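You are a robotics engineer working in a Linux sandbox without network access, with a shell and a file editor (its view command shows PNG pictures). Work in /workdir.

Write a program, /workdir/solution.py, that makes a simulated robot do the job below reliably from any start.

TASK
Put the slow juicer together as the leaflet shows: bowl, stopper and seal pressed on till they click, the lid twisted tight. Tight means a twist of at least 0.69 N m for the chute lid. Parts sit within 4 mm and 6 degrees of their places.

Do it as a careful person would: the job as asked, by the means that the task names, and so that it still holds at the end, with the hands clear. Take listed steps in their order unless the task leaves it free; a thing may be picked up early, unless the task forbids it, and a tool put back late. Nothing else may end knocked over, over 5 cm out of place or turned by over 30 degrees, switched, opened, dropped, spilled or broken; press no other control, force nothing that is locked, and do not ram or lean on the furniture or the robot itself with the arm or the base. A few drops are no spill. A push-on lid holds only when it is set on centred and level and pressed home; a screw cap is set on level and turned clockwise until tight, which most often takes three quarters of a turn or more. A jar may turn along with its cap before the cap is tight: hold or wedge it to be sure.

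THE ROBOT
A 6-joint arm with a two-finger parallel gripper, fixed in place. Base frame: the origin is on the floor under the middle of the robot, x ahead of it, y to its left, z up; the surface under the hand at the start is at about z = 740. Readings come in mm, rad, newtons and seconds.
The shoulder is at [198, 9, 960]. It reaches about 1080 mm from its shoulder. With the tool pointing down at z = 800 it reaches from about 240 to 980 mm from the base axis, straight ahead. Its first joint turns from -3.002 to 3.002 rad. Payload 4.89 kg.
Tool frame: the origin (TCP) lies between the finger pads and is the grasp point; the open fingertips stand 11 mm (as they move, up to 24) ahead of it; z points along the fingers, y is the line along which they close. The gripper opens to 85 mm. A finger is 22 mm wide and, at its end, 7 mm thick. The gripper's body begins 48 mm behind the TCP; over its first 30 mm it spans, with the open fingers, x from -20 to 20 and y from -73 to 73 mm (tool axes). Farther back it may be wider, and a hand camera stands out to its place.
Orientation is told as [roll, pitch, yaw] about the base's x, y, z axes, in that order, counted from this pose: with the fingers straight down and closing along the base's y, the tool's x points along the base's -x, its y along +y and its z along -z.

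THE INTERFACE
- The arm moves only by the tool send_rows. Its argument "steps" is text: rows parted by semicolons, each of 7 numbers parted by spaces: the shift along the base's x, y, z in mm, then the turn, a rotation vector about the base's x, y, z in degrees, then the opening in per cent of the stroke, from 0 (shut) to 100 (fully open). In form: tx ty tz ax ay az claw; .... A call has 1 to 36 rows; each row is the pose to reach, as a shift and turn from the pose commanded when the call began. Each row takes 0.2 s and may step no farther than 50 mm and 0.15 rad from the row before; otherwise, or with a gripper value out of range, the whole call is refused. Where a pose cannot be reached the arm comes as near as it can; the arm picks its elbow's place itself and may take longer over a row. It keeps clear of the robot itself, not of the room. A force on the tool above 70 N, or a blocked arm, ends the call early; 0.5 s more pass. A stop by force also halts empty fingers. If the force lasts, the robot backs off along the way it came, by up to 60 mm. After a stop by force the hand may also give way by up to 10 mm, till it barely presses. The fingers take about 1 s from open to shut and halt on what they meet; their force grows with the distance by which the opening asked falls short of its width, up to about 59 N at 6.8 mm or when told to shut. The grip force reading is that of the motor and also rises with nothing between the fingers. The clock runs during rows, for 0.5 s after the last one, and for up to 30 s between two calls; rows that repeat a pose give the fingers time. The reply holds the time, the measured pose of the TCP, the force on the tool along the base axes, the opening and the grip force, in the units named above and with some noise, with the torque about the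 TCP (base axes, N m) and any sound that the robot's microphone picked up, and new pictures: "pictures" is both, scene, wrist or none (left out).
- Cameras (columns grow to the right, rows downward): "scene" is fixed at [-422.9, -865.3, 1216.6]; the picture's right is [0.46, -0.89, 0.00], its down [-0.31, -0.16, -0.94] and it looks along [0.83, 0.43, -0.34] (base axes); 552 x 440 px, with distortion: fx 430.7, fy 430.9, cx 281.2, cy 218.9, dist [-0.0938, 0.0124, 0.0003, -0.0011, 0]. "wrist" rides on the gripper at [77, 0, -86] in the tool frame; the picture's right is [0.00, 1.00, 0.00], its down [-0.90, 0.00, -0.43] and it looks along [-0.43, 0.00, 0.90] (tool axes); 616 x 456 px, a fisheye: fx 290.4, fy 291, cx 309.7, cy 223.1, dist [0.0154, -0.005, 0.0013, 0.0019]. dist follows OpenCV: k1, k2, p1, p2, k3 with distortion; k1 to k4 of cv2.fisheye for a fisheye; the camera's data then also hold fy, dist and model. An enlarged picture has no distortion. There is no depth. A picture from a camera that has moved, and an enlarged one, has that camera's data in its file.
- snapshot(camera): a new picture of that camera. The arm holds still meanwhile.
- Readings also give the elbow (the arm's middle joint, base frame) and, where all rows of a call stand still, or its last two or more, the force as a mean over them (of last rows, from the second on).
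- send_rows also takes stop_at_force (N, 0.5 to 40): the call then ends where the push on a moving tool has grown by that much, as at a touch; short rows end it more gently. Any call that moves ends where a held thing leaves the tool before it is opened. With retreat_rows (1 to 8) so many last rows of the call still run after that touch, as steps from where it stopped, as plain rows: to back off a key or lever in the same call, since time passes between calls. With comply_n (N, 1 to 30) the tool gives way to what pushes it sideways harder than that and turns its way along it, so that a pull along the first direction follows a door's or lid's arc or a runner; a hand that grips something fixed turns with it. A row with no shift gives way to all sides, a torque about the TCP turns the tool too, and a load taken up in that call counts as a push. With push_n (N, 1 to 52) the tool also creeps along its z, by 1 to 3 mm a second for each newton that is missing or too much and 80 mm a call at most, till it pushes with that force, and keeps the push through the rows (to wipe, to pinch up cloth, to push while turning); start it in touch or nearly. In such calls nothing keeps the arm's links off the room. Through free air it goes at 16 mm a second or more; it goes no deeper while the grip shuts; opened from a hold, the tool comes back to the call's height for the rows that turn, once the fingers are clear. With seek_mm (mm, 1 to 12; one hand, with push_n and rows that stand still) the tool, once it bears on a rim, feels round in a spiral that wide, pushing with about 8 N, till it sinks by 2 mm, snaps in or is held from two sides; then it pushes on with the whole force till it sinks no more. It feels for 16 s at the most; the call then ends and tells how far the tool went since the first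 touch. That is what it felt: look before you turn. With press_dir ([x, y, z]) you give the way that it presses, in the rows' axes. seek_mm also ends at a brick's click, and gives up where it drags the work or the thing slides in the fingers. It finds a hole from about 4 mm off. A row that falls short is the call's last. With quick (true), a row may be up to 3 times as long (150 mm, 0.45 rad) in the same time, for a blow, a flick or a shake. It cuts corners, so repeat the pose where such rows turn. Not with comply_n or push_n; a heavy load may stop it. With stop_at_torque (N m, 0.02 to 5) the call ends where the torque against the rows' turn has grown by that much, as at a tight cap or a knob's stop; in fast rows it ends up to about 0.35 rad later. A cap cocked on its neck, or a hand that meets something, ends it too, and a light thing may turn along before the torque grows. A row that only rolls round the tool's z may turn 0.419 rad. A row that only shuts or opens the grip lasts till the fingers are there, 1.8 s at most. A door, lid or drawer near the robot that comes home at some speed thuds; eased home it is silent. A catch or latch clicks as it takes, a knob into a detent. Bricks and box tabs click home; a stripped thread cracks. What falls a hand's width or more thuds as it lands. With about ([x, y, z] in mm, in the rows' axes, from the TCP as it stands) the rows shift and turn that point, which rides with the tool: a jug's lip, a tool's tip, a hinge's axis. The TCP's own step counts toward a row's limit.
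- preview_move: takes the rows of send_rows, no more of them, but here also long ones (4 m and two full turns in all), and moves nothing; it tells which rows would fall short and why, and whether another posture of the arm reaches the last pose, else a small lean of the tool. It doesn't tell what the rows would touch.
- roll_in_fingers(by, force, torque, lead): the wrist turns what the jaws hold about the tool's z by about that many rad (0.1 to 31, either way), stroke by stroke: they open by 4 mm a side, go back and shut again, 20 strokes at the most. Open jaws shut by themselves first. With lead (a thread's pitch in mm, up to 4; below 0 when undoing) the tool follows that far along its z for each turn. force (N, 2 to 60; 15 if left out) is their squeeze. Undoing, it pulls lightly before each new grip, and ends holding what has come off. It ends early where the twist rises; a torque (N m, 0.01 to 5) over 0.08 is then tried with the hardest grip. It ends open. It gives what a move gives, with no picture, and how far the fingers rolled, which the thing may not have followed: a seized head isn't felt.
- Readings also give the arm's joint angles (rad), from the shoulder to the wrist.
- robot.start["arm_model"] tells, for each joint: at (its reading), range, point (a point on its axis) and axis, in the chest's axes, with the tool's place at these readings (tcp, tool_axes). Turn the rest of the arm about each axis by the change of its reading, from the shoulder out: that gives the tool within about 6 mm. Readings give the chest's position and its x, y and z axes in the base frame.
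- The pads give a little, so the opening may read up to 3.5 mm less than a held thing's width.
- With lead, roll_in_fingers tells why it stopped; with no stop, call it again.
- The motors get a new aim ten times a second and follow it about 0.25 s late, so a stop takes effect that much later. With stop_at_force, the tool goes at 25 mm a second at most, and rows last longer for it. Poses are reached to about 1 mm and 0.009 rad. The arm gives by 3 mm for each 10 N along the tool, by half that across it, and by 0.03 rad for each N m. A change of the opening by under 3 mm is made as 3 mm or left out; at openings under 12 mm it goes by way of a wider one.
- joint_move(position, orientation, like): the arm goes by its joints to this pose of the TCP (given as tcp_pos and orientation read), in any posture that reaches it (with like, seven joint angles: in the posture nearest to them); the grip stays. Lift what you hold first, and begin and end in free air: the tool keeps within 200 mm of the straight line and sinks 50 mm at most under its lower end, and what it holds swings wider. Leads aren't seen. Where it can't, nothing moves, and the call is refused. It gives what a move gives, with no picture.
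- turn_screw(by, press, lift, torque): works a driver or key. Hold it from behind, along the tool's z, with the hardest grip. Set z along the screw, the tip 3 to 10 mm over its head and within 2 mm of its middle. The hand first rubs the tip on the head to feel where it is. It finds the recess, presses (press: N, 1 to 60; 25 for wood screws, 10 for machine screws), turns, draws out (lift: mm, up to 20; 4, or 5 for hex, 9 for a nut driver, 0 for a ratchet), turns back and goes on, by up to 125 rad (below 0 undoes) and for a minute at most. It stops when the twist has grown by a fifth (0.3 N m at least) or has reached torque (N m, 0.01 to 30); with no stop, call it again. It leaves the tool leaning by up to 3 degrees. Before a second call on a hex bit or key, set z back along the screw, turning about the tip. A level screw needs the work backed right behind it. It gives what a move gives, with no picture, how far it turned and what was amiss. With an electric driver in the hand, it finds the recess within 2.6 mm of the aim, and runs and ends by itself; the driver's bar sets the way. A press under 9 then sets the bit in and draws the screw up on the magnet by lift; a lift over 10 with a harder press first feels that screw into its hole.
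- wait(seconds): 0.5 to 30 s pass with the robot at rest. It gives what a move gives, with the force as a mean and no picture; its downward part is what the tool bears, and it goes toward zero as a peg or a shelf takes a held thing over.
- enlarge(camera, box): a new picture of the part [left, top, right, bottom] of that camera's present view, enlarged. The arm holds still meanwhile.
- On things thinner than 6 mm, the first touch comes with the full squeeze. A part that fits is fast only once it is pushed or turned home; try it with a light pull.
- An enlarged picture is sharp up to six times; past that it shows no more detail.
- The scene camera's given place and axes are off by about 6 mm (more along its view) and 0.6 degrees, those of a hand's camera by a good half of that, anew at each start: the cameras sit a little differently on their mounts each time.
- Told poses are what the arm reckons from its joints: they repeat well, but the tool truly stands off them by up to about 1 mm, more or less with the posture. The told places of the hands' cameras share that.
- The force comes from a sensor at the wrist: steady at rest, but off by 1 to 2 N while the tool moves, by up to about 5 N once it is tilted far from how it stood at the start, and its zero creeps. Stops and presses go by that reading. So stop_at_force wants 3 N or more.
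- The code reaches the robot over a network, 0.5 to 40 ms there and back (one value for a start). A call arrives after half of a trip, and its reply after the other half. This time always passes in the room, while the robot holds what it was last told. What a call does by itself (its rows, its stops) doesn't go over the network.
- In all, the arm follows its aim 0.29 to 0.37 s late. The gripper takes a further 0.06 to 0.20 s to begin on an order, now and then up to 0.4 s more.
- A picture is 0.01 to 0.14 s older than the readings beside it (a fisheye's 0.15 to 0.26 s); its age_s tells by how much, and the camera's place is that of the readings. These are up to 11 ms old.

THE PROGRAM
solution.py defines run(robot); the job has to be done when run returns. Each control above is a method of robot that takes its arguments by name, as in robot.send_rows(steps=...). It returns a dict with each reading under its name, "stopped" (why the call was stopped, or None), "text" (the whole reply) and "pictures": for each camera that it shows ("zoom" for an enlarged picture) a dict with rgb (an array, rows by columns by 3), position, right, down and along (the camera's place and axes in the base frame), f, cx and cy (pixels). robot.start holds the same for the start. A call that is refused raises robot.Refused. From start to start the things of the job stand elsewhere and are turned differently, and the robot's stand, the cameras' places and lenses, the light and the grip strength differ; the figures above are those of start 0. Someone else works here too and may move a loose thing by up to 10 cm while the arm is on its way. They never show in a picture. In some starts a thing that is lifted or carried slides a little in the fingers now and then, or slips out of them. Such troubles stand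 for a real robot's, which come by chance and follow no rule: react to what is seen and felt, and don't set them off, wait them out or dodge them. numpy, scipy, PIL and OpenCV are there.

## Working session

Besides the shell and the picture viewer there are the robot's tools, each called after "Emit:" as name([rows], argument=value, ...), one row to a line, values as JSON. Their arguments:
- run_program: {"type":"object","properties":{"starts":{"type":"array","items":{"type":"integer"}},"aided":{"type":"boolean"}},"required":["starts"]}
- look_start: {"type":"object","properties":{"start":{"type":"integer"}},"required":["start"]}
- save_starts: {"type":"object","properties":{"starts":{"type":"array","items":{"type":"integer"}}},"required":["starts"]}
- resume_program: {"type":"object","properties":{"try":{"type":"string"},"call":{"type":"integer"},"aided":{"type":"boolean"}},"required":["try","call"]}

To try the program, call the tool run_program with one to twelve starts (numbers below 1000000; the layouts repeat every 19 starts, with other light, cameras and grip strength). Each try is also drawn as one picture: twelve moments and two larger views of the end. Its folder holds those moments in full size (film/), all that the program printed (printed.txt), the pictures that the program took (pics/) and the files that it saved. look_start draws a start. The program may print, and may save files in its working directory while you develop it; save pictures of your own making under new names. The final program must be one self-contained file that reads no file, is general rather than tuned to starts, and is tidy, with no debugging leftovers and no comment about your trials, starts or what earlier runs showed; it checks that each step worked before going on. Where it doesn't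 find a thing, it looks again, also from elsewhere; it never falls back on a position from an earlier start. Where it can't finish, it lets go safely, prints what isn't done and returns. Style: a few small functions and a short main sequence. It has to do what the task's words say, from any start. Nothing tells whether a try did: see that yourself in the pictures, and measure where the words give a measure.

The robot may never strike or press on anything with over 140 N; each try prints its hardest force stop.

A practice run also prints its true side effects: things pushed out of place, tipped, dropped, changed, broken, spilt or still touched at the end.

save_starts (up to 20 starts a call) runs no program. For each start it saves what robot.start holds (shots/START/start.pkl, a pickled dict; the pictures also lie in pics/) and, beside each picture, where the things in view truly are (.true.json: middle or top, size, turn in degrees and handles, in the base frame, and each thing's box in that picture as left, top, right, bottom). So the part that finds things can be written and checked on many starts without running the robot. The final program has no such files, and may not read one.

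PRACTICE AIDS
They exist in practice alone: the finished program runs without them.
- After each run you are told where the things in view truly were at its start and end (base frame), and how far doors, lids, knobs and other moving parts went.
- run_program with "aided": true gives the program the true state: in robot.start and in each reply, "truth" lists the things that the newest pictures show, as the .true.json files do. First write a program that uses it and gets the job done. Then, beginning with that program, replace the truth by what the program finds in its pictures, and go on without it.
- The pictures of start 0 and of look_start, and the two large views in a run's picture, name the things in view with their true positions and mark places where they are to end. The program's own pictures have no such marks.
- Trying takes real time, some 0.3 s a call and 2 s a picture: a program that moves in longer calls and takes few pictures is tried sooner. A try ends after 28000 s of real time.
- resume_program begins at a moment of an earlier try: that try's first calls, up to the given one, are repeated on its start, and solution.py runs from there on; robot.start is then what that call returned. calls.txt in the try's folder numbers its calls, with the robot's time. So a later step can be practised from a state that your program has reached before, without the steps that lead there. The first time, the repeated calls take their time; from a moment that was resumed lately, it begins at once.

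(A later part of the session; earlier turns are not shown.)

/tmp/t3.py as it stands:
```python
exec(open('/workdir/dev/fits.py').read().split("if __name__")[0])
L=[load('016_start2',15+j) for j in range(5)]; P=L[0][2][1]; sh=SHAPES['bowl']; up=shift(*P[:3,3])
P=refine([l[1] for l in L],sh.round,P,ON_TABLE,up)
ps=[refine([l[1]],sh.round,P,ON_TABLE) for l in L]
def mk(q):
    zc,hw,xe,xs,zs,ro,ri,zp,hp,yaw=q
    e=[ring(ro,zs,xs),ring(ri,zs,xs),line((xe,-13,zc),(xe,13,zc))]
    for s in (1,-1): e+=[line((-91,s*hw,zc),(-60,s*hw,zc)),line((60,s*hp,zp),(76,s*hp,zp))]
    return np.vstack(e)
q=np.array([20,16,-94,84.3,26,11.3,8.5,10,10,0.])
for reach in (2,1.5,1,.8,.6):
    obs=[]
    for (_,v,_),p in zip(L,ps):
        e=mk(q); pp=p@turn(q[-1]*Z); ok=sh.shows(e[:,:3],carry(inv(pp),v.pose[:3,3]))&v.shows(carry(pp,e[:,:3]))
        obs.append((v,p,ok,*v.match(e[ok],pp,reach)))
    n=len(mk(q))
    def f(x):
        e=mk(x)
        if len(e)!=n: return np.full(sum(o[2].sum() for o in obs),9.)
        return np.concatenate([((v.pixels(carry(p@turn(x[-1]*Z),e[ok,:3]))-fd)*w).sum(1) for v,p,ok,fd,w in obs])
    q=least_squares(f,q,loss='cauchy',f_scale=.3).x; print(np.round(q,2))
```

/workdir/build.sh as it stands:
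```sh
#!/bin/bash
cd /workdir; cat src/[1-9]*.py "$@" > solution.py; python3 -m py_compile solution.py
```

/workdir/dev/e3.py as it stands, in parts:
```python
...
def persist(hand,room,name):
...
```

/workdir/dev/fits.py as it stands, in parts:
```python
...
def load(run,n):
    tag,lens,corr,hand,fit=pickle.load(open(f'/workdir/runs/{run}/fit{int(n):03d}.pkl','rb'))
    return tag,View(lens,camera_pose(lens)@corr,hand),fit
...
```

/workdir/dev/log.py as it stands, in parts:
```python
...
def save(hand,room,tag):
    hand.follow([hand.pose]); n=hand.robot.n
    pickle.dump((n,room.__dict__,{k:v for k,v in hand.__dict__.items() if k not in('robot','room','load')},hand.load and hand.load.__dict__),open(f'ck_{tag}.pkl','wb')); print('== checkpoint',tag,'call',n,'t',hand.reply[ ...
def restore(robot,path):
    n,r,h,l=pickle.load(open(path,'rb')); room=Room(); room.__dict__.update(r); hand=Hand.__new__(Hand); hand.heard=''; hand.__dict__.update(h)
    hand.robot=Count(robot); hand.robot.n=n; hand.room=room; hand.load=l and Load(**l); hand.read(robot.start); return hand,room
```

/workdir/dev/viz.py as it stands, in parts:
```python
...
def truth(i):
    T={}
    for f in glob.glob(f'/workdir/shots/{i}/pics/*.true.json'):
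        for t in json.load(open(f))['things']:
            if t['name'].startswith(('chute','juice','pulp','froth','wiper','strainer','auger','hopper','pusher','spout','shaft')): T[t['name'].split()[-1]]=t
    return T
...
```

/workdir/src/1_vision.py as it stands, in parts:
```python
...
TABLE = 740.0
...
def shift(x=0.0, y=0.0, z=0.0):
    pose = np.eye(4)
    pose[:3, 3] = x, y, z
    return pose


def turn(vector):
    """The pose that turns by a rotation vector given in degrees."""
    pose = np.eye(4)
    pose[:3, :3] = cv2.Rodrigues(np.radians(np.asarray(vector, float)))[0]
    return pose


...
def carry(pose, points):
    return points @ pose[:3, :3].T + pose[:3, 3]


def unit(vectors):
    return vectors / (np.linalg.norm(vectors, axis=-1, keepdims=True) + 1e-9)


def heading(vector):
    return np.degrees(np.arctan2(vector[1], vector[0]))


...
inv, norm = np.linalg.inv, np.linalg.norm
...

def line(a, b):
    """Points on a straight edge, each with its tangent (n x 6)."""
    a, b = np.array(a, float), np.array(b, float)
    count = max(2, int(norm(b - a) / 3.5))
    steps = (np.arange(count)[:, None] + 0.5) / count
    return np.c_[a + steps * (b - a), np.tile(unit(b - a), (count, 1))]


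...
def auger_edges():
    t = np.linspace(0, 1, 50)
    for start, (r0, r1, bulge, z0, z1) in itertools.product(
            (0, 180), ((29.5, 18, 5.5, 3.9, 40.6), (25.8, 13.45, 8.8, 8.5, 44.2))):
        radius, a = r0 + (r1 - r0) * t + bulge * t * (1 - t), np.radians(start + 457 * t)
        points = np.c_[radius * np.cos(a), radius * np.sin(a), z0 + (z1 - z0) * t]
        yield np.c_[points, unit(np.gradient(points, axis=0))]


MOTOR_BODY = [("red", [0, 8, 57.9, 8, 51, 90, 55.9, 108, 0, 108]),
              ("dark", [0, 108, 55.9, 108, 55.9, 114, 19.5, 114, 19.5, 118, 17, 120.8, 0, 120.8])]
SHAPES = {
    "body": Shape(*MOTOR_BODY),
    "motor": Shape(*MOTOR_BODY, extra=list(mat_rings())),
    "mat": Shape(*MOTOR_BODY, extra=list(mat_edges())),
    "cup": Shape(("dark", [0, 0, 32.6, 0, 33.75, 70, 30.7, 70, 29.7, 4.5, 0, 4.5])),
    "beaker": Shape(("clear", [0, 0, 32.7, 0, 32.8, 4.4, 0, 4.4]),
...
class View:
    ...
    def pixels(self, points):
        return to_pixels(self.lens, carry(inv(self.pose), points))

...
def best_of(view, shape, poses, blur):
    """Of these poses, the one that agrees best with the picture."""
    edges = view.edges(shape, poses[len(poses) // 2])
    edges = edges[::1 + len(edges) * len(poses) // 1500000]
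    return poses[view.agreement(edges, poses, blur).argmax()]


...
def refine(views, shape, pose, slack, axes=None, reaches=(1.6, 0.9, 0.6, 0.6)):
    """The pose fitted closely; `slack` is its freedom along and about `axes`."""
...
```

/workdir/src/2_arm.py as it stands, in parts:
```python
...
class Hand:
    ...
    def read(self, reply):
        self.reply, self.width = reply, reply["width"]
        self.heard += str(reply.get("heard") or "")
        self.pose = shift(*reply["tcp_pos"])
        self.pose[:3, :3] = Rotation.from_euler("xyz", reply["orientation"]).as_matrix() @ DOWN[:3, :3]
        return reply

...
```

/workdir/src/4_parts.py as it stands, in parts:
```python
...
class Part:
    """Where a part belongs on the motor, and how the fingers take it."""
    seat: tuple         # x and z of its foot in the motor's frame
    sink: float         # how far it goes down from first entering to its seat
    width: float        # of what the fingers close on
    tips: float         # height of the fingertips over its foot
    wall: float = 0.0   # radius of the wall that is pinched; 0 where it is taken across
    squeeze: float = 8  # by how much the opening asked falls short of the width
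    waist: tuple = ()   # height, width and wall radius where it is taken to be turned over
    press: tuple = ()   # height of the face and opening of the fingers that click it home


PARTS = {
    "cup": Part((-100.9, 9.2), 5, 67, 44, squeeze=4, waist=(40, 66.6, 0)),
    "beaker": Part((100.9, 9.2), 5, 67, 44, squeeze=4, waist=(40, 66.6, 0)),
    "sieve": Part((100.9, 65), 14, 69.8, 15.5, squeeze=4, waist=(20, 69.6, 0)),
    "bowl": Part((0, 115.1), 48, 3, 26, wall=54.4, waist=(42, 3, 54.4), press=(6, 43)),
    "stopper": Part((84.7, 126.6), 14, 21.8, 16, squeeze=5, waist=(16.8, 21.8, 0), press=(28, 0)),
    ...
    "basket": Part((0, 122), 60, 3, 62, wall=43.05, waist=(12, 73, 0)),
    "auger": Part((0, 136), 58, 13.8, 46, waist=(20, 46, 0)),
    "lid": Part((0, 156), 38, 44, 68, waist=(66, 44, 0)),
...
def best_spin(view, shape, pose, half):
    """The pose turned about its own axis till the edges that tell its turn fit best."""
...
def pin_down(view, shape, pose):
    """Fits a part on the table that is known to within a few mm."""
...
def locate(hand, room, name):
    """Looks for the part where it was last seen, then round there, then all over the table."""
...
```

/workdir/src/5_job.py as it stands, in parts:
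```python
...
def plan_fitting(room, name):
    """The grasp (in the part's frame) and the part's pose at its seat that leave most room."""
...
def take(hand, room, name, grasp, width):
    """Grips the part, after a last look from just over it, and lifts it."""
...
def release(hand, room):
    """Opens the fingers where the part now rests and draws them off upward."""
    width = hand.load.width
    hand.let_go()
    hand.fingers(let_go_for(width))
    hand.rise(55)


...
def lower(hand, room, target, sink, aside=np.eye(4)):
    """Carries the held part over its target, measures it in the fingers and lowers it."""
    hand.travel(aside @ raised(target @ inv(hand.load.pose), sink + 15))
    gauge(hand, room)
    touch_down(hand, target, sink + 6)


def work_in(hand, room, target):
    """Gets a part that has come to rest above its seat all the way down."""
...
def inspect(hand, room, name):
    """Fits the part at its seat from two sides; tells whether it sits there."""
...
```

```bash
cd /workdir; cat src/5_job.py; cat dev/e3.py dev/e4.py dev/log.py
```

```text
# ------------------------------------------------------------ taking and placing

PAD = 4.0   # the point of the pads that bears on a part lies this far behind the fingertips


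def corner_depth(lean):
    """How far the fingertip's lowest corner lies under that point when the tool leans."""
    return PAD * np.cos(np.radians(lean)) + 11 * abs(np.sin(np.radians(lean)))


def tool_at(point, yaw, lean, width):
    """The tool's pose with its pads on this point."""
    return shift(*point) @ turn(yaw * Z) @ turn(lean * Y) @ DOWN @ shift(z=PAD - tip_reach(width))


def raised(pose, height):
    return shift(z=height) @ pose


def open_for(width):
    return min(STROKE, width + 26)


def let_go_for(width):
    return min(STROKE, width + 14)


def seat_of(room, name):
    x, z = PARTS[name].seat
    return room.motor @ shift(x, 0, z)


def awkwardness(room, name, tools, width, rise):
    """A cost for tool poses with little space round them or with the last joint near its end."""
    spaces = np.min([room.spaces(raised(tools, h), hand_balls(width), [name]) for h in (0, rise / 2, rise)], axis=0)
    fingers, rest = spaces[:, :FINGER_BALLS].min(axis=1), spaces[:, FINGER_BALLS:].min(axis=1)
    roll = np.abs(arm_posture(tools)[1])
    return (roll / 40 + np.maximum(0, roll - 140) / 2 + np.maximum(0, 8 - fingers) + 20 * np.maximum(0, -fingers)
            + np.maximum(0, 22 - rest) + 10 * np.maximum(0, 5 - rest))


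def plan_fitting(room, name):
    """The grasp (in the part's frame) and the part's pose at its seat that leave most room."""
    part, shape, start = PARTS[name], SHAPES[name], room.parts[name]
    leans = (0, -8, -16, -24, -32, -40)
    choices = grid(np.arange(0, 360, 15), leans, (1, -1) if part.wall else (0,))
    grasps = np.array([turn(spin * Z) @ tool_at([0, side * part.wall, part.tips + corner_depth(lean)],
                                                0, lean, part.width) for spin, lean, side in choices])
    costs = awkwardness(room, name, start @ grasps, open_for(part.width), 70) + np.abs(choices[:, 1]) * 0.8
    if name == "bowl":
        costs += 40 * np.abs(np.sin(np.radians(choices[:, 0]))) ** 4
    seats = seat_of(room, name) @ np.array([turn(a * Z) for a in np.arange(0, 360 if shape.round is shape else 1, 15)])
    best = []
    for i in np.argsort(costs)[:12 if len(seats) > 1 else None]:
        at_seat = awkwardness(room, name, seats @ grasps[i], let_go_for(part.width), part.sink + 15)
        best.append((costs[i] + at_seat.min(), grasps[i], seats[at_seat.argmin()]))
    total, grasp, seat = min(best, key=lambda plan: plan[0])
    log("plan", name, total, lean_and_yaw(start @ grasp), lean_and_yaw(seat @ grasp))
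    if total > 160:
        raise Mishap(f"there is no room to take the {name}")
    return grasp, seat


def next_rest(name, pose):
    """The resting pose to which one regrasp can turn the part on its way to upright."""
    shape, tilt = SHAPES[name], tilt_of(pose)
    rest = [rest for rest in shape.rests() if tilt_of(rest) < max(1, tilt - 35)][-1]
    if tilt - tilt_of(rest) < 115:
        return rest
    toppling = turn((tilt - 112) * Y)
    return raised(toppling, -carry(toppling, shape.hull)[:, 2].min())


def turning_grasps(name, before, after):
    """Grasps, in the part's frame, with which it can be taken in one pose and set down in the other."""
    height, width, wall = PARTS[name].waist
    for side, flank, split in itertools.product((0, 180), {wall, -wall}, (-10, 0, 10)):
        slant = split - (tilt_of(before) + tilt_of(after)) / 2
        depth = min(12, *((carry(pose, height * Z)[2] - TABLE - 1 - 11 * abs(np.sin(lean))) / np.cos(lean)
                          for pose in (before, after) for lean in [np.radians(tilt_of(pose) + slant)]))
        if depth > 2:
            yield shift(0, flank, height) @ turn(slant * Y) @ turn(side * Z) @ DOWN @ shift(z=depth - tip_reach(width))


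def free_spots(room, name, near):
    """A few open spots of the table, as close as may be to this point, each with its cost."""
    spots = carry(room.motor, grid(span(300, 20), np.arange(-170, 171, 20), [0]))
    space = np.min([room.gap(spots + (z + 6) * Z, [name], floor=False) for z in (10, 45)], axis=0) - SHAPES[name].radius
    reach = np.abs(norm((spots - SHOULDER)[:, :2], axis=1) - 620)
    costs = (norm((spots - near)[:, :2], axis=1) / 15 + np.maximum(0, 70 - space) / 3
             + 5 * np.maximum(0, 15 - space) + np.maximum(0, reach - 110) / 5)
    for _ in range(4):
        best = costs.argmin()
        yield spots[best], costs[best]
        costs[norm(spots - spots[best], axis=1) < 70] = np.inf


def plan_turning(room, name):
    """A grasp, and where to set the part down with it so that it comes nearer to upright."""
    start, width, plans = room.parts[name], open_for(PARTS[name].waist[1]), []
    yaws = np.array([turn(a * Z) for a in np.arange(0, 360, 20)])
    spins = yaws if start[2, 2] < -0.9 else turn(heading(-start[2, :2]) * Z)[None]
    spots, spot_costs = zip(*free_spots(room, name, middle(name, start)))
    same = min(SHAPES[name].rests(), key=lambda rest: abs(tilt_of(rest) - tilt_of(start)))
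    for rest, detour in ((next_rest(name, start), 0), (same, 70)):
        ends = np.array([shift(*spot) @ yaw @ rest for spot in spots for yaw in yaws])
        onward = np.repeat(spot_costs, len(yaws)) + detour
        if 20 < tilt_of(rest) < 160:
            grasps = turning_grasps(name, ends[0], raised(next_rest(name, rest), TABLE))
            costs = [awkwardness(room, name, ends @ grasp, width, 70) for grasp in grasps]
            onward += np.minimum(60, np.min(costs, axis=0)) if costs else 0
        for grasp in turning_grasps(name, start, ends[0]):
            picks = start @ spins @ grasp
            here = awkwardness(room, name, picks, width, 70) - 5 * picks[:, 2, 0]
            there = awkwardness(room, name, ends @ grasp, width, 70) + onward
            swing = 1.5 * norm(picks[:, None, :3, 1] - (ends @ grasp)[:, :3, 1], axis=2) ** 2
            i, j = np.unravel_index((here[:, None] + there + swing).argmin(), swing.shape)
            plans.append((here[i] + there[j] + swing[i, j], spins[i] @ grasp, ends[j] @ inv(spins[i])))
    total, grasp, end = min(plans, key=lambda plan: plan[0], default=(np.inf, start, start))
    log("turning", name, total, lean_and_yaw(start @ grasp), lean_and_yaw(end @ grasp), tilt_of(start), tilt_of(end), middle(name, end) - middle(name, start))
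    if total > 160:
        raise Mishap(f"there is no room to turn the {name} over")
    return grasp, end


def see_again(hand, room, name, half):
    """Fits the part afresh from where the hand is; fails if it is no longer there."""
    shape, pose = SHAPES[name], room.parts[name]
    points = carry(pose, shape.hull)
    view = hand.picture(np.vstack([points + half * way for way in (X, -X, Y, -Y)]))
    rating, seen = sightings(view, name, [pose], half, room.wood)[0]
    log("see", name, rating, seen[:3, 3] - pose[:3, 3], norm(turn_of(seen @ inv(pose))), view=view, fit=(name, seen))
    if rating < 0.75 * SURE or norm(turn_of(seen @ inv(pose))) > half:
        raise Mishap(f"the {name} is not where it was")
    room.parts[name] = seen


def gauge(hand, room, resting=False):
    """Measures where the part really sits in the fingers."""
    load, shape = hand.load, SHAPES[hand.load.name]
    points = carry(hand.pose @ load.pose, shape.hull)
    view = hand.picture(np.vstack([points + 8 * way for way in (X, -X, Y, -Y, -Z)]))
    tool = view.hand[0]
    pads = tool @ shift(z=tip_reach(hand.width) - 2 * PAD)
    squash = np.diag([1, min(1, hand.width / PARTS["seal"].width) if load.name == "seal" else 1, 1, 1])
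    starts = [tool @ squash @ load.pose]
    if not resting:
        moves = [shift(x, 0, z) @ turn(2 * a * Y) for x, z, a in grid(span(9, 1.5), span(15, 1.5), span(9, 1))]
        starts.append(best_of(view, shape.round, pads @ np.array(moves) @ inv(pads) @ starts[0], 0.8))
    slack = [1, 1, 1, 0.7, 1, 0.5]
    fits = [refine([view], shape.round, pose, slack, pads, (2.5, 1.5)) for pose in starts]
    fits = [refine([view], shape, best_spin(view, shape, pose, 25), slack, pads, (1.2, 0.8, 0.6)) for pose in fits]
    pose = max(fits, key=lambda fit: view.rating(shape, fit, room.wood) + 0.04 * (fit is fits[0]))
    rating, before = view.rating(shape, pose, room.wood), load.pose
    if resting:
        level = slid(starts[0], [pose[:2, 3] - starts[0][:2, 3]])[0]
        load.bias = inv(pose) @ refine([view], shape, level, [2, 2, 0, 0.1, 0.1, 0.5])
        load.rating = rating
    seen = inv(tool) @ pose @ load.bias @ inv(load.pose) @ inv(squash) @ load.pose
    seen[:3, :3] = turn(turn_of(seen))[:3, :3]
    log("gauge", load.name, rating, seen[:3, 3] - before[:3, 3], turn_of(seen @ inv(before)), hand.width,
        view=view, fit=(load.name, pose))
    if rating < 0.4 * load.rating:
        raise Mishap(f"the {load.name} has shifted in the fingers")
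    load.pose = seen


def take(hand, room, name, grasp, width):
    """Grips the part, after a last look from just over it, and lifts it."""
    hand.opening = open_for(width)
    hand.travel(raised(room.parts[name] @ grasp, 70))
    see_again(hand, room, name, 14)
    hand.settle(raised(room.parts[name] @ grasp, 70))
    if not hand.rise(-70, 6, stop_at_force=6):
        raise Mishap(f"the fingers met something over the {name}")
    see_again(hand, room, name, 5)
    hand.settle(room.parts[name] @ grasp)
    hand.fingers(width - PARTS[name].squeeze)
    log("grip", name, hand.width, hand.reply["finger_force"], hand.reply["contact_force"])
    source = room.parts.pop(name)
    hand.load = Load(name, inv(hand.pose) @ source, hand.width, source)
    gauge(hand, room, resting=True)
    hand.rise(70)
    gauge(hand, room)


def release(hand, room):
    """Opens the fingers where the part now rests and draws them off upward."""
    width = hand.load.width
    hand.let_go()
    hand.fingers(let_go_for(width))
    hand.rise(55)


def height_over(hand, target):
    return (hand.pose @ hand.load.pose)[2, 3] - target[2, 3]


def touch_down(hand, target, start):
    """From this height over its target, lowers the held part till it touches."""
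    hand.settle(raised(target @ inv(hand.load.pose), start), hand.load.pose[:3, 3])
    hand.rise(-start - 6, 4, stop_at_force=5)
    log("lowered", carry(inv(target), (hand.pose @ hand.load.pose)[:3, 3]), hand.reply["contact_force"], bool(hand.reply["stopped"]))


def lower(hand, room, target, sink, aside=np.eye(4)):
    """Carries the held part over its target, measures it in the fingers and lowers it."""
    hand.travel(aside @ raised(target @ inv(hand.load.pose), sink + 15))
    gauge(hand, room)
    touch_down(hand, target, sink + 6)


def work_in(hand, room, target):
    """Gets a part that has come to rest above its seat all the way down."""
    for tries in range(5):
        if height_over(hand, target) > 3:
            gauge(hand, room)
        left = height_over(hand, target)
        if left < (37 if hand.load.name == "seal" else 3):
            return
        if hand.load.name == "auger" and left > 12:
            hand.rise(4)
            target = target @ turn(-np.sign(arm_posture(hand.pose[None])[1][0] - 20) * -17 * Z)
            touch_down(hand, target, left + 4)
        else:
            hand.follow([hand.pose] * 3, push_n=9, seek_mm=4, press_dir=[0, 0, -1])
            log("felt", carry(inv(target), (hand.pose @ hand.load.pose)[:3, 3]), hand.reply["contact_force"], hand.reply["ft_torque"])
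            return


def stand_up(hand, room, name):
    """Turns a part that lies or stands on its head, by up to a quarter turn at a time."""
    for _ in range(4):
        if tilt_of(room.parts[name]) < 40:
            return
        grasp, end = plan_turning(room, name)
        take(hand, room, name, grasp, PARTS[name].waist[1])
        lower(hand, room, end, 4)
        release(hand, room)
        locate(hand, room, name)
    raise Mishap(f"the {name} does not stand up")


def press_home(hand, room, name):
    """Presses on the part with the fingertips, harder and harder, till it clicks and stays."""
    height, hand.opening = PARTS[name].press
    face = carry(seat_of(room, name), (height + PAD) * Z)
    tools = np.array([tool_at(face, heading(-hand.pose[:3, 0]) + a, 0, hand.opening) for a in span(180, 15)])
    tool = tools[(awkwardness(room, name, tools, hand.opening, 50) + np.abs(span(180, 15)) / 30).argmin()]
    hand.fingers(hand.opening)
    hand.travel(raised(tool, 55))
    for _ in range(3):
        hand.settle(raised(tool, 55))
        hand.rise(-60, 5, stop_at_force=5)
        hand.heard = ""
        for force in (12, 20, 28, 36, 44, 52, 52):
            hand.follow([hand.pose] * 6, push_n=force)
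            log("push", force, hand.pose[2, 3] - tool[2, 3], hand.reply["contact_force"], hand.reply["ft_torque"], hand.width, hand.reply["finger_force"])
            if "snap" in hand.heard:
                break
        hand.rise(65)
        if hand.heard.rfind("snap") > hand.heard.rfind("pop"):
            return
    raise Mishap(f"the {name} does not click")


def inspect(hand, room, name):
    """Fits the part at its seat from two sides; tells whether it sits there."""
    shape, seat, guess = SHAPES[name], seat_of(room, name), room.parts[name]
    yaw, views = heading(-hand.pose[:3, 0]), []
    for aside in (0, -80 if arm_posture(hand.pose[None])[1][0] < 0 else 80):
        hand.face(carry(seat, shape.height * Z), 150 + shape.radius, yaw + aside, -15)
        views.append(hand.picture(np.vstack([carry(seat, shape.hull) + 12 * way for way in (X, -X, Y, -Y, Z)])))
        views[-1].screens = [(SHAPES[other], pose) for other, pose in room.parts.items()
                             if other != name and norm(pose[:3, 3] - seat[:3, 3]) < 100]
    fits = [refine(views, shape, pose, [1.5, 1.5, 1.5, 1, 1, 0.5], reaches=(2.2, 1.5, 0.9, 0.6)) for pose in (seat, guess)]
    rating, pose = max(((np.mean([v.agreement(v.edges(shape, p), p[None], 0) for v in views]), p) for p in fits), key=lambda s: s[0])
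    room.parts[name] = pose
    log("inspect", name, rating, carry(inv(seat_of(room, name)), pose[:3, 3]), tilt_of(pose), view=views[0], fit=(name, pose))
    log("inspect#", view=views[1], fit=(name, pose))


def recover(hand, room):
    """After a mishap: puts back what is still held and lifts the open hand."""
    if hand.load:
        try:
            hand.travel(raised(hand.load.source @ inv(hand.load.pose), 50))
            hand.rise(-52, 5, stop_at_force=5)
            return release(hand, room)
        except Mishap:
            return recover(hand, room) if not hand.load else None
    hand.rise(40, 6, stop_at_force=10)
def twist(hand,room):
    part=PARTS['lid']; pads=carry(room.parts['lid'],(part.tips+PAD)*Z)
    tools=np.array([tool_at(pads,a,0,part.width) for a in span(180,15)])
    tool=tools[awkwardness(room,'lid',tools,open_for(part.width),60).argmin()]
    hand.opening=open_for(part.width); hand.travel(raised(tool,60)); hand.settle(raised(tool,40)); hand.rise(-40,6,stop_at_force=6)
    save(hand,room,'lid_over')
    for k in range(3):
        r=hand.read(hand.robot.roll_in_fingers(by=9,force=30,torque=0.95,lead=3)); print(r['text'][:600])
        if r['stopped']: break
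    hand.opening=open_for(part.width); hand.fingers(hand.opening); hand.rise(55)
def attempt(hand,room,name):
    stand_up(hand,room,name)
    grasp,seat=plan_fitting(room,name)
    take(hand,room,name,grasp,PARTS[name].width)
    lower(hand,room,seat,PARTS[name].sink,shift(*-14*room.motor[:3,0]) if name=='cup' else np.eye(4))
    work_in(hand,room,seat)
    release(hand,room)
    if PARTS[name].press: press_home(hand,room,name)
    inspect(hand,room,name)
    if name=='lid': save(hand,room,'lid_on'); twist(hand,room); inspect(hand,room,name)
    save(hand,room,name)
def persist(hand,room,name):
    for k in range(5):
        try:
            if k or name not in room.parts: locate(hand,room,name)
            return attempt(hand,room,name)
        except Mishap as e:
            print('MISHAP',e)
            if 'not found' in str(e): raise
            recover(hand,room)
    raise Mishap('gave up')
def run(robot):
    robot=Count(robot); room=Room(); hand=Hand(robot,room)
    find_juicer(hand,room); survey(hand,room); print(room.motor[:3,3],heading(room.motor[:3,0]),sorted(set(PARTS)-set(room.parts))); save(hand,room,'survey')
    for name in PARTS: persist(hand,room,name)
QUIET={'see','plan','survey','push','resting#','inspect#','grip'}
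def run(robot):
    hand,room=restore(robot,'/workdir/runs/037_start0/ck_stopper.pkl')
    for name in list(PARTS)[5:]: persist(hand,room,name)
QUIET={'see','plan','resting#','inspect#'}


import pickle, os
FITS=[]; QUIET=set()
def log(*a,view=None,fit=None):
    (print if a[0] not in QUIET else lambda *x,**k:None)(*[np.round(x,2).tolist() if isinstance(x,(np.ndarray,float,np.floating)) else x for x in a],*([f'#{len(FITS)}'] if view is not None else []),flush=True)
    if view is not None:
        FITS.append(1); pickle.dump((a[0],view.lens,inv(camera_pose(view.lens))@view.pose,view.hand,fit),open(f'fit{len(FITS)-1:03d}.pkl','wb'))
class Count:
    def __init__(s,r): s.r=r; s.n=0; s.start=r.start; s.Refused=r.Refused
    def __getattr__(s,k):
        f=getattr(s.r,k)
        def g(**kw):
            s.n+=1; r=f(**kw)
            extra={a:b for a,b in r.items() if a not in KNOWN and 'times' not in a and 'so far' not in a and 'stopped in row' not in a}
            if extra or (r['stopped'] and 'as much as was asked' not in r['stopped']): print('   !',s.n,k,r.get('t'),(r['stopped'] or '').split(';')[0][:70],extra or '')
            return r
        return g
KNOWN={'stopped','text','t','tcp_pos','orientation','contact_force','ft_torque','width','finger_force','joint angles','elbow','chest position','chest axes','pictures',"joints allow a turn about the tool's z of",'truth','taken','mean force'}
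def save(hand,room,tag):
    hand.follow([hand.pose]); n=hand.robot.n
    pickle.dump((n,room.__dict__,{k:v for k,v in hand.__dict__.items() if k not in('robot','room','load')},hand.load and hand.load.__dict__),open(f'ck_{tag}.pkl','wb')); print('== checkpoint',tag,'call',n,'t',hand.reply['t'])
def restore(robot,path):
    n,r,h,l=pickle.load(open(path,'rb')); room=Room(); room.__dict__.update(r); hand=Hand.__new__(Hand); hand.heard=''; hand.__dict__.update(h)
    hand.robot=Count(robot); hand.robot.n=n; hand.room=room; hand.load=l and Load(**l); hand.read(robot.start); return hand,room
```

```bash
cd /workdir; python3 - <<'E'
import re
p='src/4_parts.py'; s=open(p).read()
s=s.replace('''    press: tuple = ()   # height of the face and opening of the fingers that click it home
''','''    press: tuple = ()   # height of the face and opening of the fingers that click it home
    spin: float = 15    # it fits its seat at every multiple of this turn
''')
s=s.replace('waist=(42, 3, 54.4), press=(6, 43)),','waist=(42, 3, 54.4), press=(6, 43), spin=360),')
s=s.replace('waist=(20, 46, 0)),','waist=(20, 46, 0), spin=180),')
open(p,'w').write(s)
p='src/5_job.py'; s=open(p).read()
s=s.replace('np.arange(0, 360 if shape.round is shape else 1, 15)])','np.arange(0, 360, part.spin)])')
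s=s.replace('[:12 if len(seats) > 1 else None]','[:288 // len(seats)]')
s=s.replace('part, shape, start = PARTS[name], SHAPES[name], room.parts[name]\n    leans','part, start = PARTS[name], room.parts[name]\n    leans')
s=s.replace('starts.append(best_of(view, shape.round, pads','starts.append(best_of(view, shape, pads')
s=s.replace('fits = [refine([view], shape.round, pose, slack, pads, (2.5, 1.5))','fits = [refine([view], shape, pose, slack, pads, (2.5, 1.5))')
open(p,'w').write(s)
E
cat > dev/e4.py <<'E'
def run(robot):
    hand,room=restore(robot,'/workdir/runs/039_start0/ck_basket.pkl')
    locate(hand,room,'auger')
    persist(hand,room,'auger')
QUIET={'resting#','inspect#'}
E
./build.sh dev/log.py dev/e3.py dev/e4.py; cat dev/fits.py dev/quiet.sh
```

```text
# usage: python dev/fits.py run n1 n2 ... [cols=3] [size=500]
exec(open('/workdir/dev/viz.py').read())
def load(run,n):
    tag,lens,corr,hand,fit=pickle.load(open(f'/workdir/runs/{run}/fit{int(n):03d}.pkl','rb'))
    return tag,View(lens,camera_pose(lens)@corr,hand),fit
if __name__=='__main__' and len(sys.argv)>2:
    run=sys.argv[1]; ns=[a for a in sys.argv[2:] if '=' not in a]; o=dict(a.split('=') for a in sys.argv[2:] if '=' in a)
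    ims=[]
    for n in ns:
        tag,v,fit=load(run,n); ims.append(draw(v,[fit] if fit and not o.get('raw') else [],int(o.get('size',500)),f'{n} {tag} {fit and fit[0]}'))
    sheet(ims,int(o.get('cols',3)))
#!/bin/bash
# usage: quiet.sh RUN pattern-to-drop
grep -vE "^(${2:-see|survey|plan|inspect #|turning})" /workdir/runs/$1/printed.txt | cut -c1-${3:-150}
```

Emit:
resume_program(try="039_start0", call=305)

```text
start 0: the program ran to its end; ended at 624 s after 28 calls; force stops 0; side effects: none; picture: runs/040_start0/film.png
truly, at the start (base frame, mm): 
truly, at the end (base frame, mm): juice beaker middle [325.0, -579.0, 784.0], turned -5.0 degrees; pulp cup middle [466.0, -438.0, 784.0], turned -166.0 degrees; froth sieve middle [325.0, -580.0, 819.0], turned -155.0 degrees; wiper frame middle [397.0, -510.0, 892.0], turned -137.0 degrees; strainer basket middle [396.0, -510.0, 899.0], turned -134.0 degrees; auger middle [396.0, -509.0, 906.0], turned 52.0 degrees; hopper middle [540.0, -577.0, 762.0], turned -82.0 degrees; pusher middle [404.0, -681.0, 785.0], turned 146.0 degrees; juicer bowl middle [395.0, -510.0, 881.0], turned -135.0 degrees; spout stopper middle [336.0, -570.0, 881.0], turned -145.0 degrees; shaft seal middle [396.0, -509.0, 869.0], turned 1.0 degrees; chute lid middle [718.0, -476.0, 789.0], turned 110.0 degrees; juicer motor middle [396.0, -509.0, 821.0], turned -135.0 degrees; leaflet middle [565.0, -819.0, 873.0], turned -135.0 degrees
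resting auger [0.76, 0.75, 0.28, 0.25, 0.21, 0.21, 0.13, 0.13] [452.3, -303.14, 769.6] 0.0 #0
plan auger 0.94 [-0.0, -0.0, -54.82] [-0.0, -0.0, -59.95]
see auger 0.81 [0.05, 0.63, 0.0] 2.53 #2
see auger 0.78 [-0.02, -0.0, 0.0] 2.99 #3
grip auger 14.1 39.9 [-0.3, -0.7, -0.2]
gauge auger 0.74 [-0.16, 0.25, 0.0] [0.05, -0.1, -0.11] 14.1 #4
gauge auger 0.76 [0.28, -0.11, 0.16] [0.26, 0.04, 4.86] 14.1 #5
gauge auger 0.61 [0.29, 0.2, -1.1] [-0.22, -0.24, -0.14] 14.1 #6
lowered [0.12, 0.07, 5.54] [-0.5, -0.6, -1.2] True
gauge auger 0.49 [0.98, -0.1, -0.31] [0.1, 0.93, -0.17] 14.1 #7
   ! 326 send_rows 613.0 stopped in row 3: it sank and bears again, or is held from two sides {'the tool went since the first touch': [0.1, 1.5, -0.1]}
felt [-0.09, 2.1, 1.43] [-1.2, -1.2, 0.7] [0.13, -0.06, -0.02]
inspect auger 0.62 [0.12, 0.04, 0.96] 0.43 #8
== checkpoint auger call 333 t 624.0
```

```bash
cd /workdir; python dev/fits.py 040_start0 2 3 4 5 6 7 8 9 size=400 cols=4
```

```text
(no output)
```

View /workdir/pics/g.png

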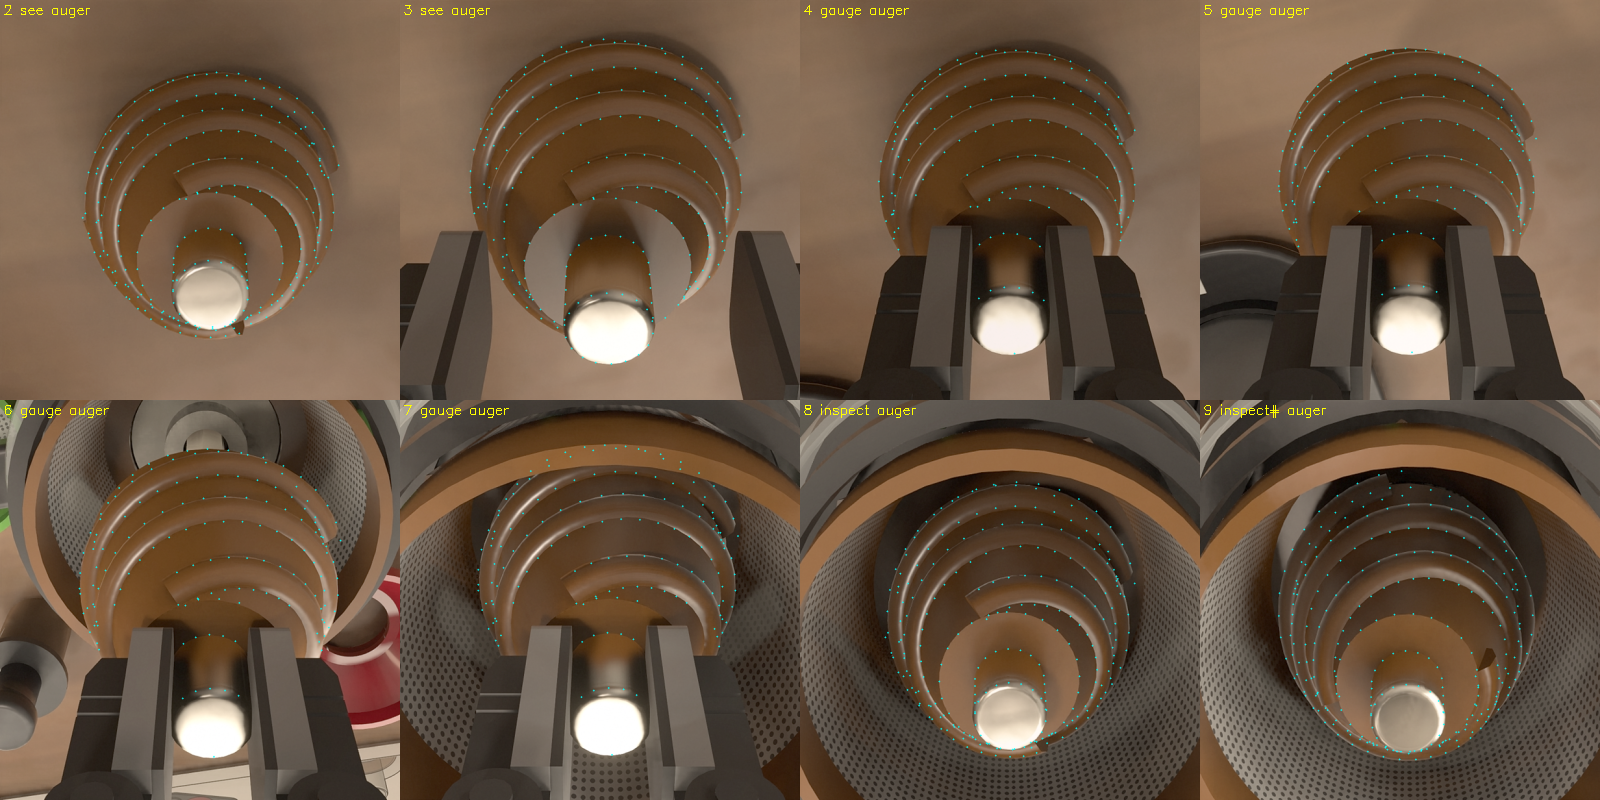

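```bash
cd /workdir; cat dev/viz.py; cat dev/t3.py | head -50; python dev/fits.py 040_start0 3 4 8 9 size=800 cols=2 raw=1
```

```text
import sys,pickle,json,glob,time,os; sys.path.insert(0,'/workdir')
import numpy as np,cv2
exec(''.join(open(f).read() for f in sorted(glob.glob('/workdir/src/[1-9]*.py'))))
def draw(view,items,size=None,text=None,rot=False):
    im=(255*(view.lens['rgb']/255.)**.7).astype(np.uint8)[:,:,::-1].copy()
    for name,pose in items:
        e=view.edges(SHAPES[name],pose)
        for u in view.pixels(carry(pose,e[:,:3])): cv2.circle(im,np.int32(u.round()),1,(255,255,0),-1)
    if rot: im=im[::-1,::-1].copy()
    if size: im=cv2.resize(im,(size,size),interpolation=cv2.INTER_AREA)
    if text: cv2.putText(im,text,(3,14),0,.45,(0,255,255),1)
    return im
def sheet(l,n,out='/workdir/pics/g.png'):
    l=list(l)
    while len(l)%n: l.append(np.zeros_like(l[0]))
    cv2.imwrite(out,np.vstack([np.hstack(l[i:i+n]) for i in range(0,len(l),n)]))
def truth(i):
    T={}
    for f in glob.glob(f'/workdir/shots/{i}/pics/*.true.json'):
        for t in json.load(open(f))['things']:
            if t['name'].startswith(('chute','juice','pulp','froth','wiper','strainer','auger','hopper','pusher','spout','shaft')): T[t['name'].split()[-1]]=t
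    return T
def tune(pairs,circles,reach=1.0,its=3):
    """pairs: (view,pose,shape); circles: (r,z,x,arc). prints refined r,z"""
    out=[]
    for r0,z0,x0,arc in circles:
        p=np.array([r0,z0,x0],float)
        for it in range(its):
            obs=[]
            for v,P,sh in pairs:
                e0=ring(r0,z0,x0,arc=arc); eye=carry(inv(P),v.pose[:3,3]); ok=sh.shows(e0[:,:3],eye)&v.shows(carry(P,e0[:,:3]))
                if ok.sum()<4: continue
                e0=e0[ok]; rad=unit((e0[:,:3]-[x0,0,0])*[1,1,0]); mk=lambda p,e0=e0,rad=rad:e0[:,:3]+rad*(p[0]-r0)+[p[2]-x0,0,p[1]-z0]
                obs.append((v,P,mk,*v.match(np.c_[mk(p),e0[:,3:]],P,reach*(1-.25*it))))
            if not obs: break
            f=lambda q:np.concatenate([((v.pixels(carry(P,mk(q)))-fd)*w).sum(1) for v,P,mk,fd,w in obs]+[(q-[r0,z0,x0])*[.3,.3,.3 if x0 else 100]])
            r=least_squares(f,p,loss='cauchy',f_scale=.2); p=r.x
        if obs:
            tr=np.concatenate([norm(w,axis=1)*v.scale(P[:3,3]) for v,P,mk,fd,w in obs])
            out.append(f"({r0},{z0})->({p[0]:.2f},{p[1]:.2f}{f',x{p[2]:.2f}' if x0 else ''}) n{len(tr)} t{tr.mean():.2f} e{np.median(abs(r.fun)):.2f}")
    return out
exec(open('/workdir/dev/fits.py').read().split("if __name__")[0])
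T=truth(2); print({k:(v.get('turn') or v.get('turn_deg') or v) for k,v in T.items() if k in('auger','frame','basket')})
V=[load('016_start2',n) for n in range(40,45)]; views=[v for _,v,_ in V]; P0=V[0][2][1]
top=Shape(("brown",[0,40,13.9,40,13.9,44.4,0,44.4]),("brown",[0,44.4,6.9,44.4,6.7,59.3,0,59.3])); top.rims=top.rims[top.rims[:,2]>44]
P=shift(*P0[:3,3]); P=refine(views,top,P,[2,2,0,0,0,0],reaches=(2,1.2,.8))
def helix(r0,z0,r1,z1,a0,a1):
    t=np.linspace(0,1,45); f=lambda t:np.c_[(r0+(r1-r0)*t)*np.cos(np.radians(a0+(a1-a0)*t)),(r0+(r1-r0)*t)*np.sin(np.radians(a0+(a1-a0)*t)),z0+(z1-z0)*t]
    return np.c_[f(t),unit(f(t+.001)-f(t))]
def both(*p): return np.vstack([helix(*p[:4],p[4]+k,p[5]+k) for k in(0,180)])
S=SHAPES['auger'].round
def score(p,blur):
    e=both(*p); s=0
    for v in views:
        ok=S.shows(e[:,:3]*[1.03,1.03,1],carry(inv(P),v.pose[:3,3]))&v.shows(carry(P,e[:,:3])); s+=v.agreement(e[ok],P[None],blur)[0]
    return s/5
# ends by triangulation of hand-picked pixels (600 px pictures)
def tri(obs):
    f=lambda x:np.concatenate([views[i].pixels(carry(P,x[None]))[0]*600/views[i].size-u for i,u in obs]); r=least_squares(f,[0,0,20.]); return round(np.hypot(*r.x[:2]),1),round(r.x[2],1),round(heading(r.x)),np.abs(r.fun).max().round()
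print('top end',tri([(0,(170,230)),(1,(215,365)),(2,(355,305))]),tri([(0,(415,515)),(1,(365,488)),(3,(432,372))]),'low end',tri([(0,(515,188)),(1,(455,178)),(2,(115,172)),(3,(238,80)),(4,(270,60))]))
print('low',tri([(0,(515,188)),(1,(455,178)),(2,(115,172))]),tri([(3,(238,80)),(4,(270,60))]))
P=P@turn(-97*Z)
from scipy.optimize import minimize
res=[]
for p0 in ([28,2.5,18.2,41,0,457],[24.2,6,14,44,0,457]):
    p=np.array(p0[:4],float)
    for blur in (.8,.4,0): p=minimize(lambda q:-score([*q,0,457],blur),p,method='Nelder-Mead',options=dict(initial_simplex=np.vstack([p,p+np.eye(4)*.8]),xatol=.03,fatol=1e-3)).x
    print(p.round(2),score([*p,0,457],0)); res.append(both(*p,0,457))
SHAPES['t']=Shape(("brown", [0, 0, 25.9, 0, 13.9, 44.4, 0, 44.4]),("brown", [0, 44.4, 6.9, 44.4, 6.7, 59.3, 0, 59.3]),extra=res)
sheet([draw(v,[('t',P)],450) for v in views[:2]+views[3:]],4)
print(tune([(v,P,S) for v in views],[(26,0,0,(0,360)),(13.9,44.4,0,(0,360)),(6.7,59.3,0,(0,360))]))
```

View /workdir/pics/g.png

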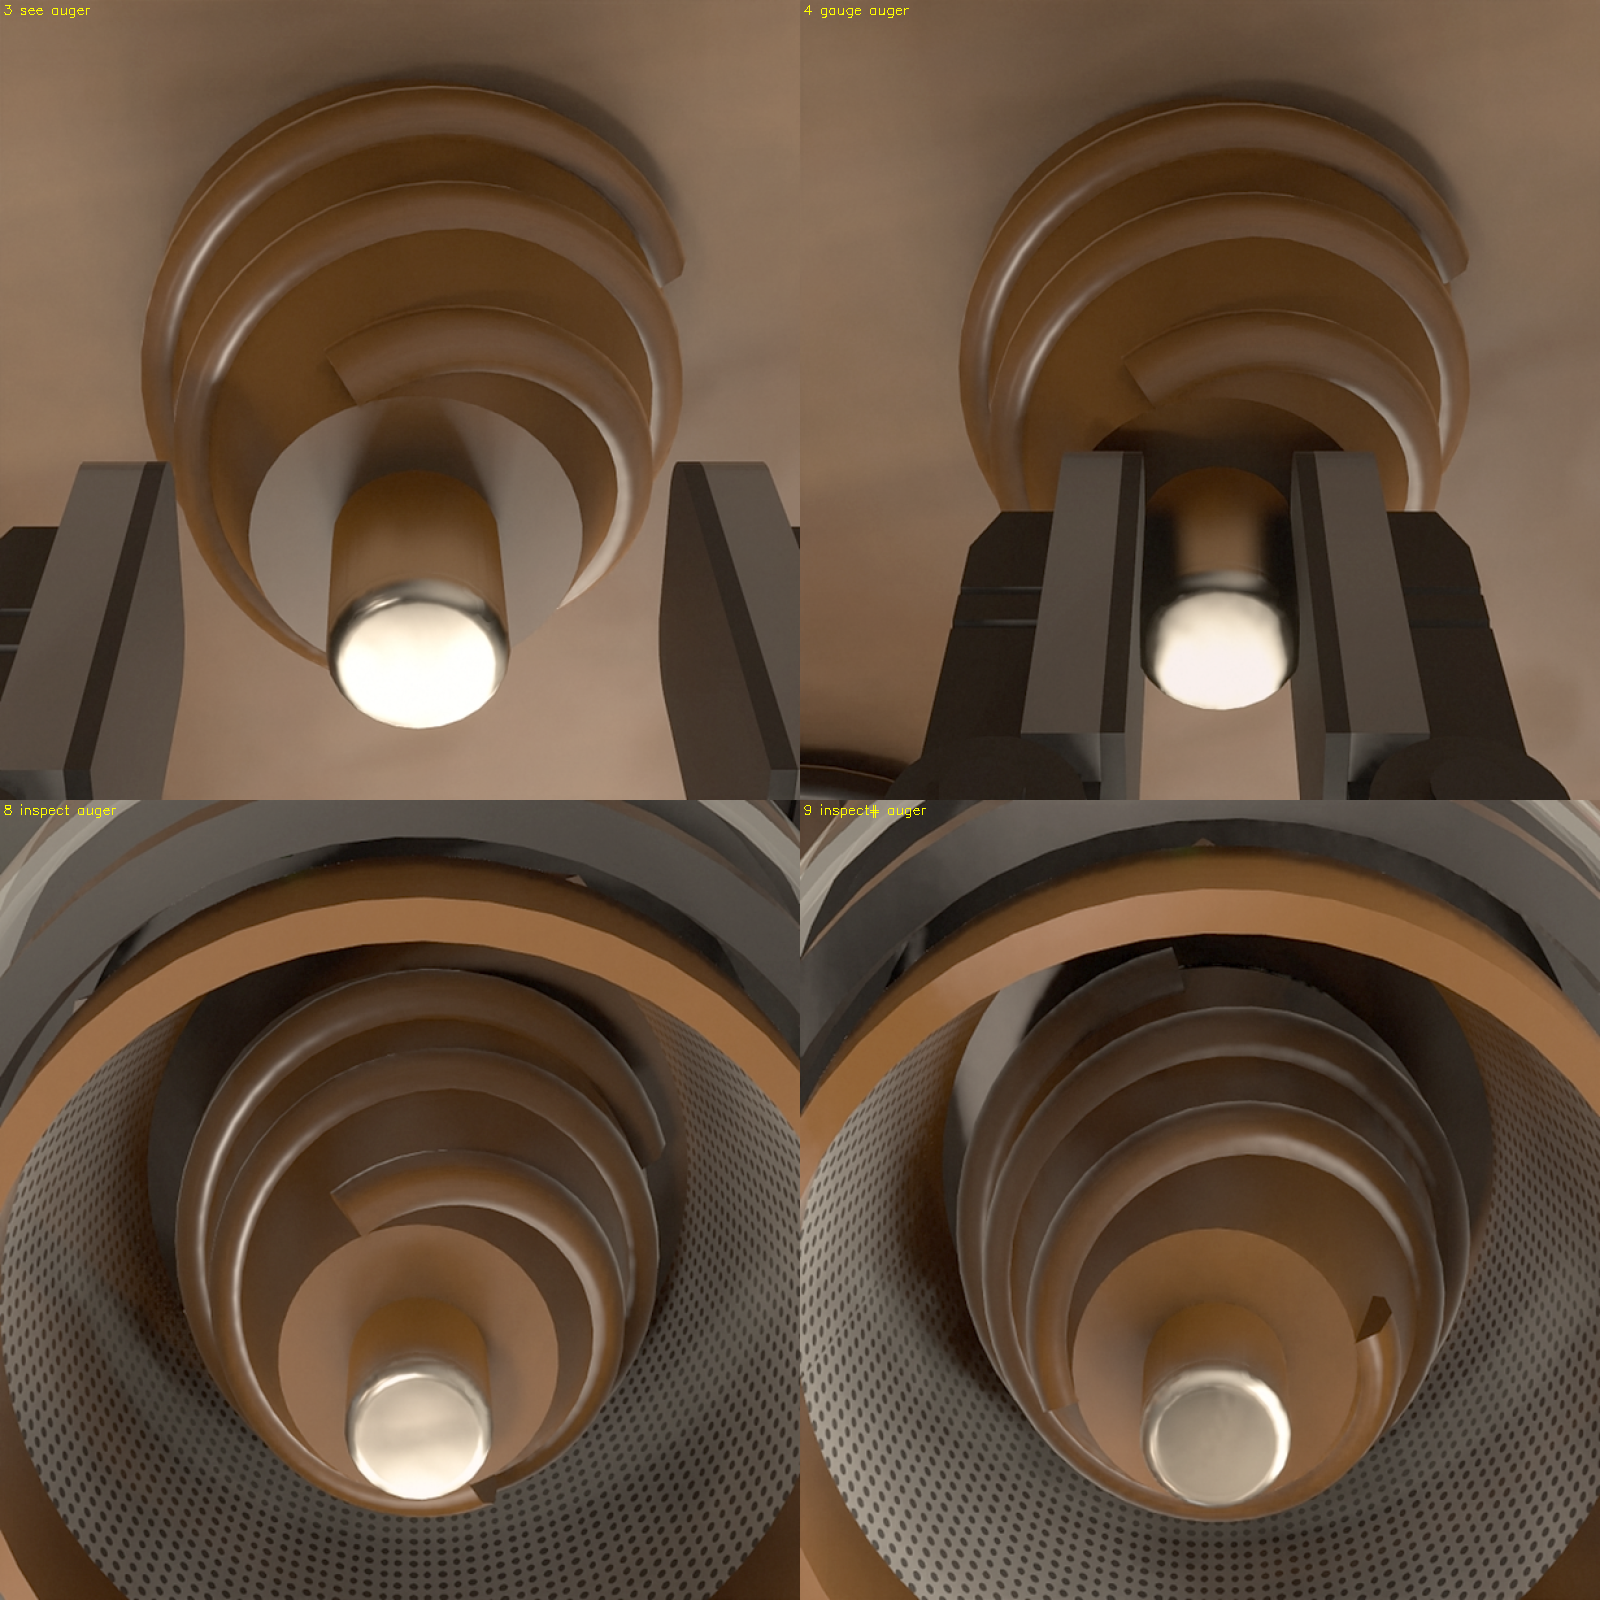

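```bash
cd /workdir; cat > dev/t3.py <<'E'
exec(open('/workdir/dev/fits.py').read().split("if __name__")[0])
def at(v,P,u,r):
    f=lambda x:v.pixels(carry(P,np.array([[r*np.cos(np.radians(x[0])),r*np.sin(np.radians(x[0])),x[1]]])))[0]*800/v.size-u
    res=[least_squares(f,[a,25.]) for a in range(0,360,45)]; return sorted({(round(r.x[0]%180),round(r.x[1],1)) for r in res if r.cost<1 and -5<r.x[1]<55})
_,v8,(n,P)=load('040_start0',8); _,v9,_=load('040_start0',9); print(heading(P[:3,0]))
P=shift(*P[:3,3])@turn(52*Z)
print('top outer',at(v8,P,(332,392),18.3),'inner',at(v8,P,(360,434),13.9))
print('low outer',at(v8,P,(665,345),29.5),at(v9,P,(372,148),29.5),'inner',at(v9,P,(384,185),25.8))
_,v3,(n,P3)=load('040_start0',3)
print('v3 top',at(v3,P3,(326,360),18.3),at(v3,P3,(356,404),13.9),'low',at(v3,P3,(683,270),29.5),at(v3,P3,(662,287),25.8))
E
python dev/t3.py
```

```text
-134.13736707413514
top outer [(97, np.float64(43.5))] inner [(94, np.float64(44.1))]
low outer [(12, np.float64(24.9)), (178, np.float64(2.7))] [(0, np.float64(5.3))] inner [(179, np.float64(4.9))]
v3 top [(101, np.float64(43.6))] [(53, np.float64(-0.6)), (98, np.float64(43.9))] low [(26, np.float64(29.4)), (176, np.float64(-0.2))] []
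```

```bash
cd /workdir; python3 - <<'E'
p='src/1_vision.py'; s=open(p).read()
s=s.replace('''def line(a, b):
    """Points on a straight edge, each with its tangent (n x 6)."""
    a, b = np.array(a, float), np.array(b, float)
    count = max(2, int(norm(b - a) / 3.5))''','''def line(a, b, step=3.5):
    """Points on a straight edge, each with its tangent (n x 6)."""
    a, b = np.array(a, float), np.array(b, float)
    count = max(2, int(norm(b - a) / step))''')
s=s.replace('''        yield np.c_[points, unit(np.gradient(points, axis=0))]
''','''        yield np.c_[points, unit(np.gradient(points, axis=0))]
    for start, (angle, r0, r1, z) in itertools.product((0, 180), ((96, 14.2, 18, 43.8), (-1, 26.2, 29.3, 5))):
        way = turn((start + angle) * Z)[:3, 0]
        yield line(r0 * way + z * Z, r1 * way + z * Z, 0.35)
''')
open(p,'w').write(s)
E
cat > dev/t3.py <<'E'
exec(open('/workdir/dev/fits.py').read().split("if __name__")[0])
S=SHAPES['auger']; T=truth(2); print(T['auger'])
for n in range(40,45):
    _,v,(nm,P)=load('016_start2',n); P=shift(P[0,3],P[1,3],TABLE); q=pin_down(v,S,P); print(n,heading(q[:3,0])%180,q[:2,3])
for n in range(0,10):
    _,v,(nm,P)=load('040_start0',n); q=refine([v],S,best_spin(v,S,P,25),[1,1,.3,.3,.3,2]); print(n,round(heading(P[:3,0])%180,1),round(heading(q[:3,0])%180,1),round(heading((inv(v.hand[0])@q)[:3,0])%180,1))
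E
python dev/t3.py
```

```text
{'name': 'auger', 'centre': [476.0, -358.0, 770.0], 'size': [49.0, 57.0, 60.0], 'yaw': -97.0, 'tilt': 0, 'foot_top_z': [740.0, 800.0], 'box': [222, 230, 245, 258]}
40 82.89410177020262 [ 475.25110644 -359.22035292]
41 82.73689910144677 [ 475.33297383 -359.08980304]
42 83.75168289435993 [ 475.33781022 -359.06488349]
43 83.90308550414396 [ 475.38780072 -359.1197029 ]
44 82.92917832902828 [ 475.41076148 -359.26947585]
0 50.2 47.6 134.3
1 50.2 47.2 60.0
2 47.6 47.6 77.6
3 44.7 47.6 75.0
4 46.0 47.8 71.8
5 41.2 47.9 71.7
6 46.3 52.2 72.4
7 46.5 52.6 72.0
8 45.9 51.4 72.9
9 45.9 51.7 172.1
```

```bash
cd /workdir; cat > dev/e4.py <<'E'
def run(robot):
    hand,room=restore(robot,'/workdir/runs/040_start0/ck_auger.pkl')
    name='lid'
    grasp,seat=plan_fitting(room,name)
    take(hand,room,name,grasp,PARTS[name].width)
    lower(hand,room,seat,PARTS[name].sink)
    save(hand,room,'lid_touch')
    work_in(hand,room,seat)
    save(hand,room,'lid_in')
    release(hand,room)
    inspect(hand,room,name)
    save(hand,room,'lid_on')
QUIET={'resting#'}
E
./build.sh dev/log.py dev/e3.py dev/e4.py
```

```text
(no output)
```

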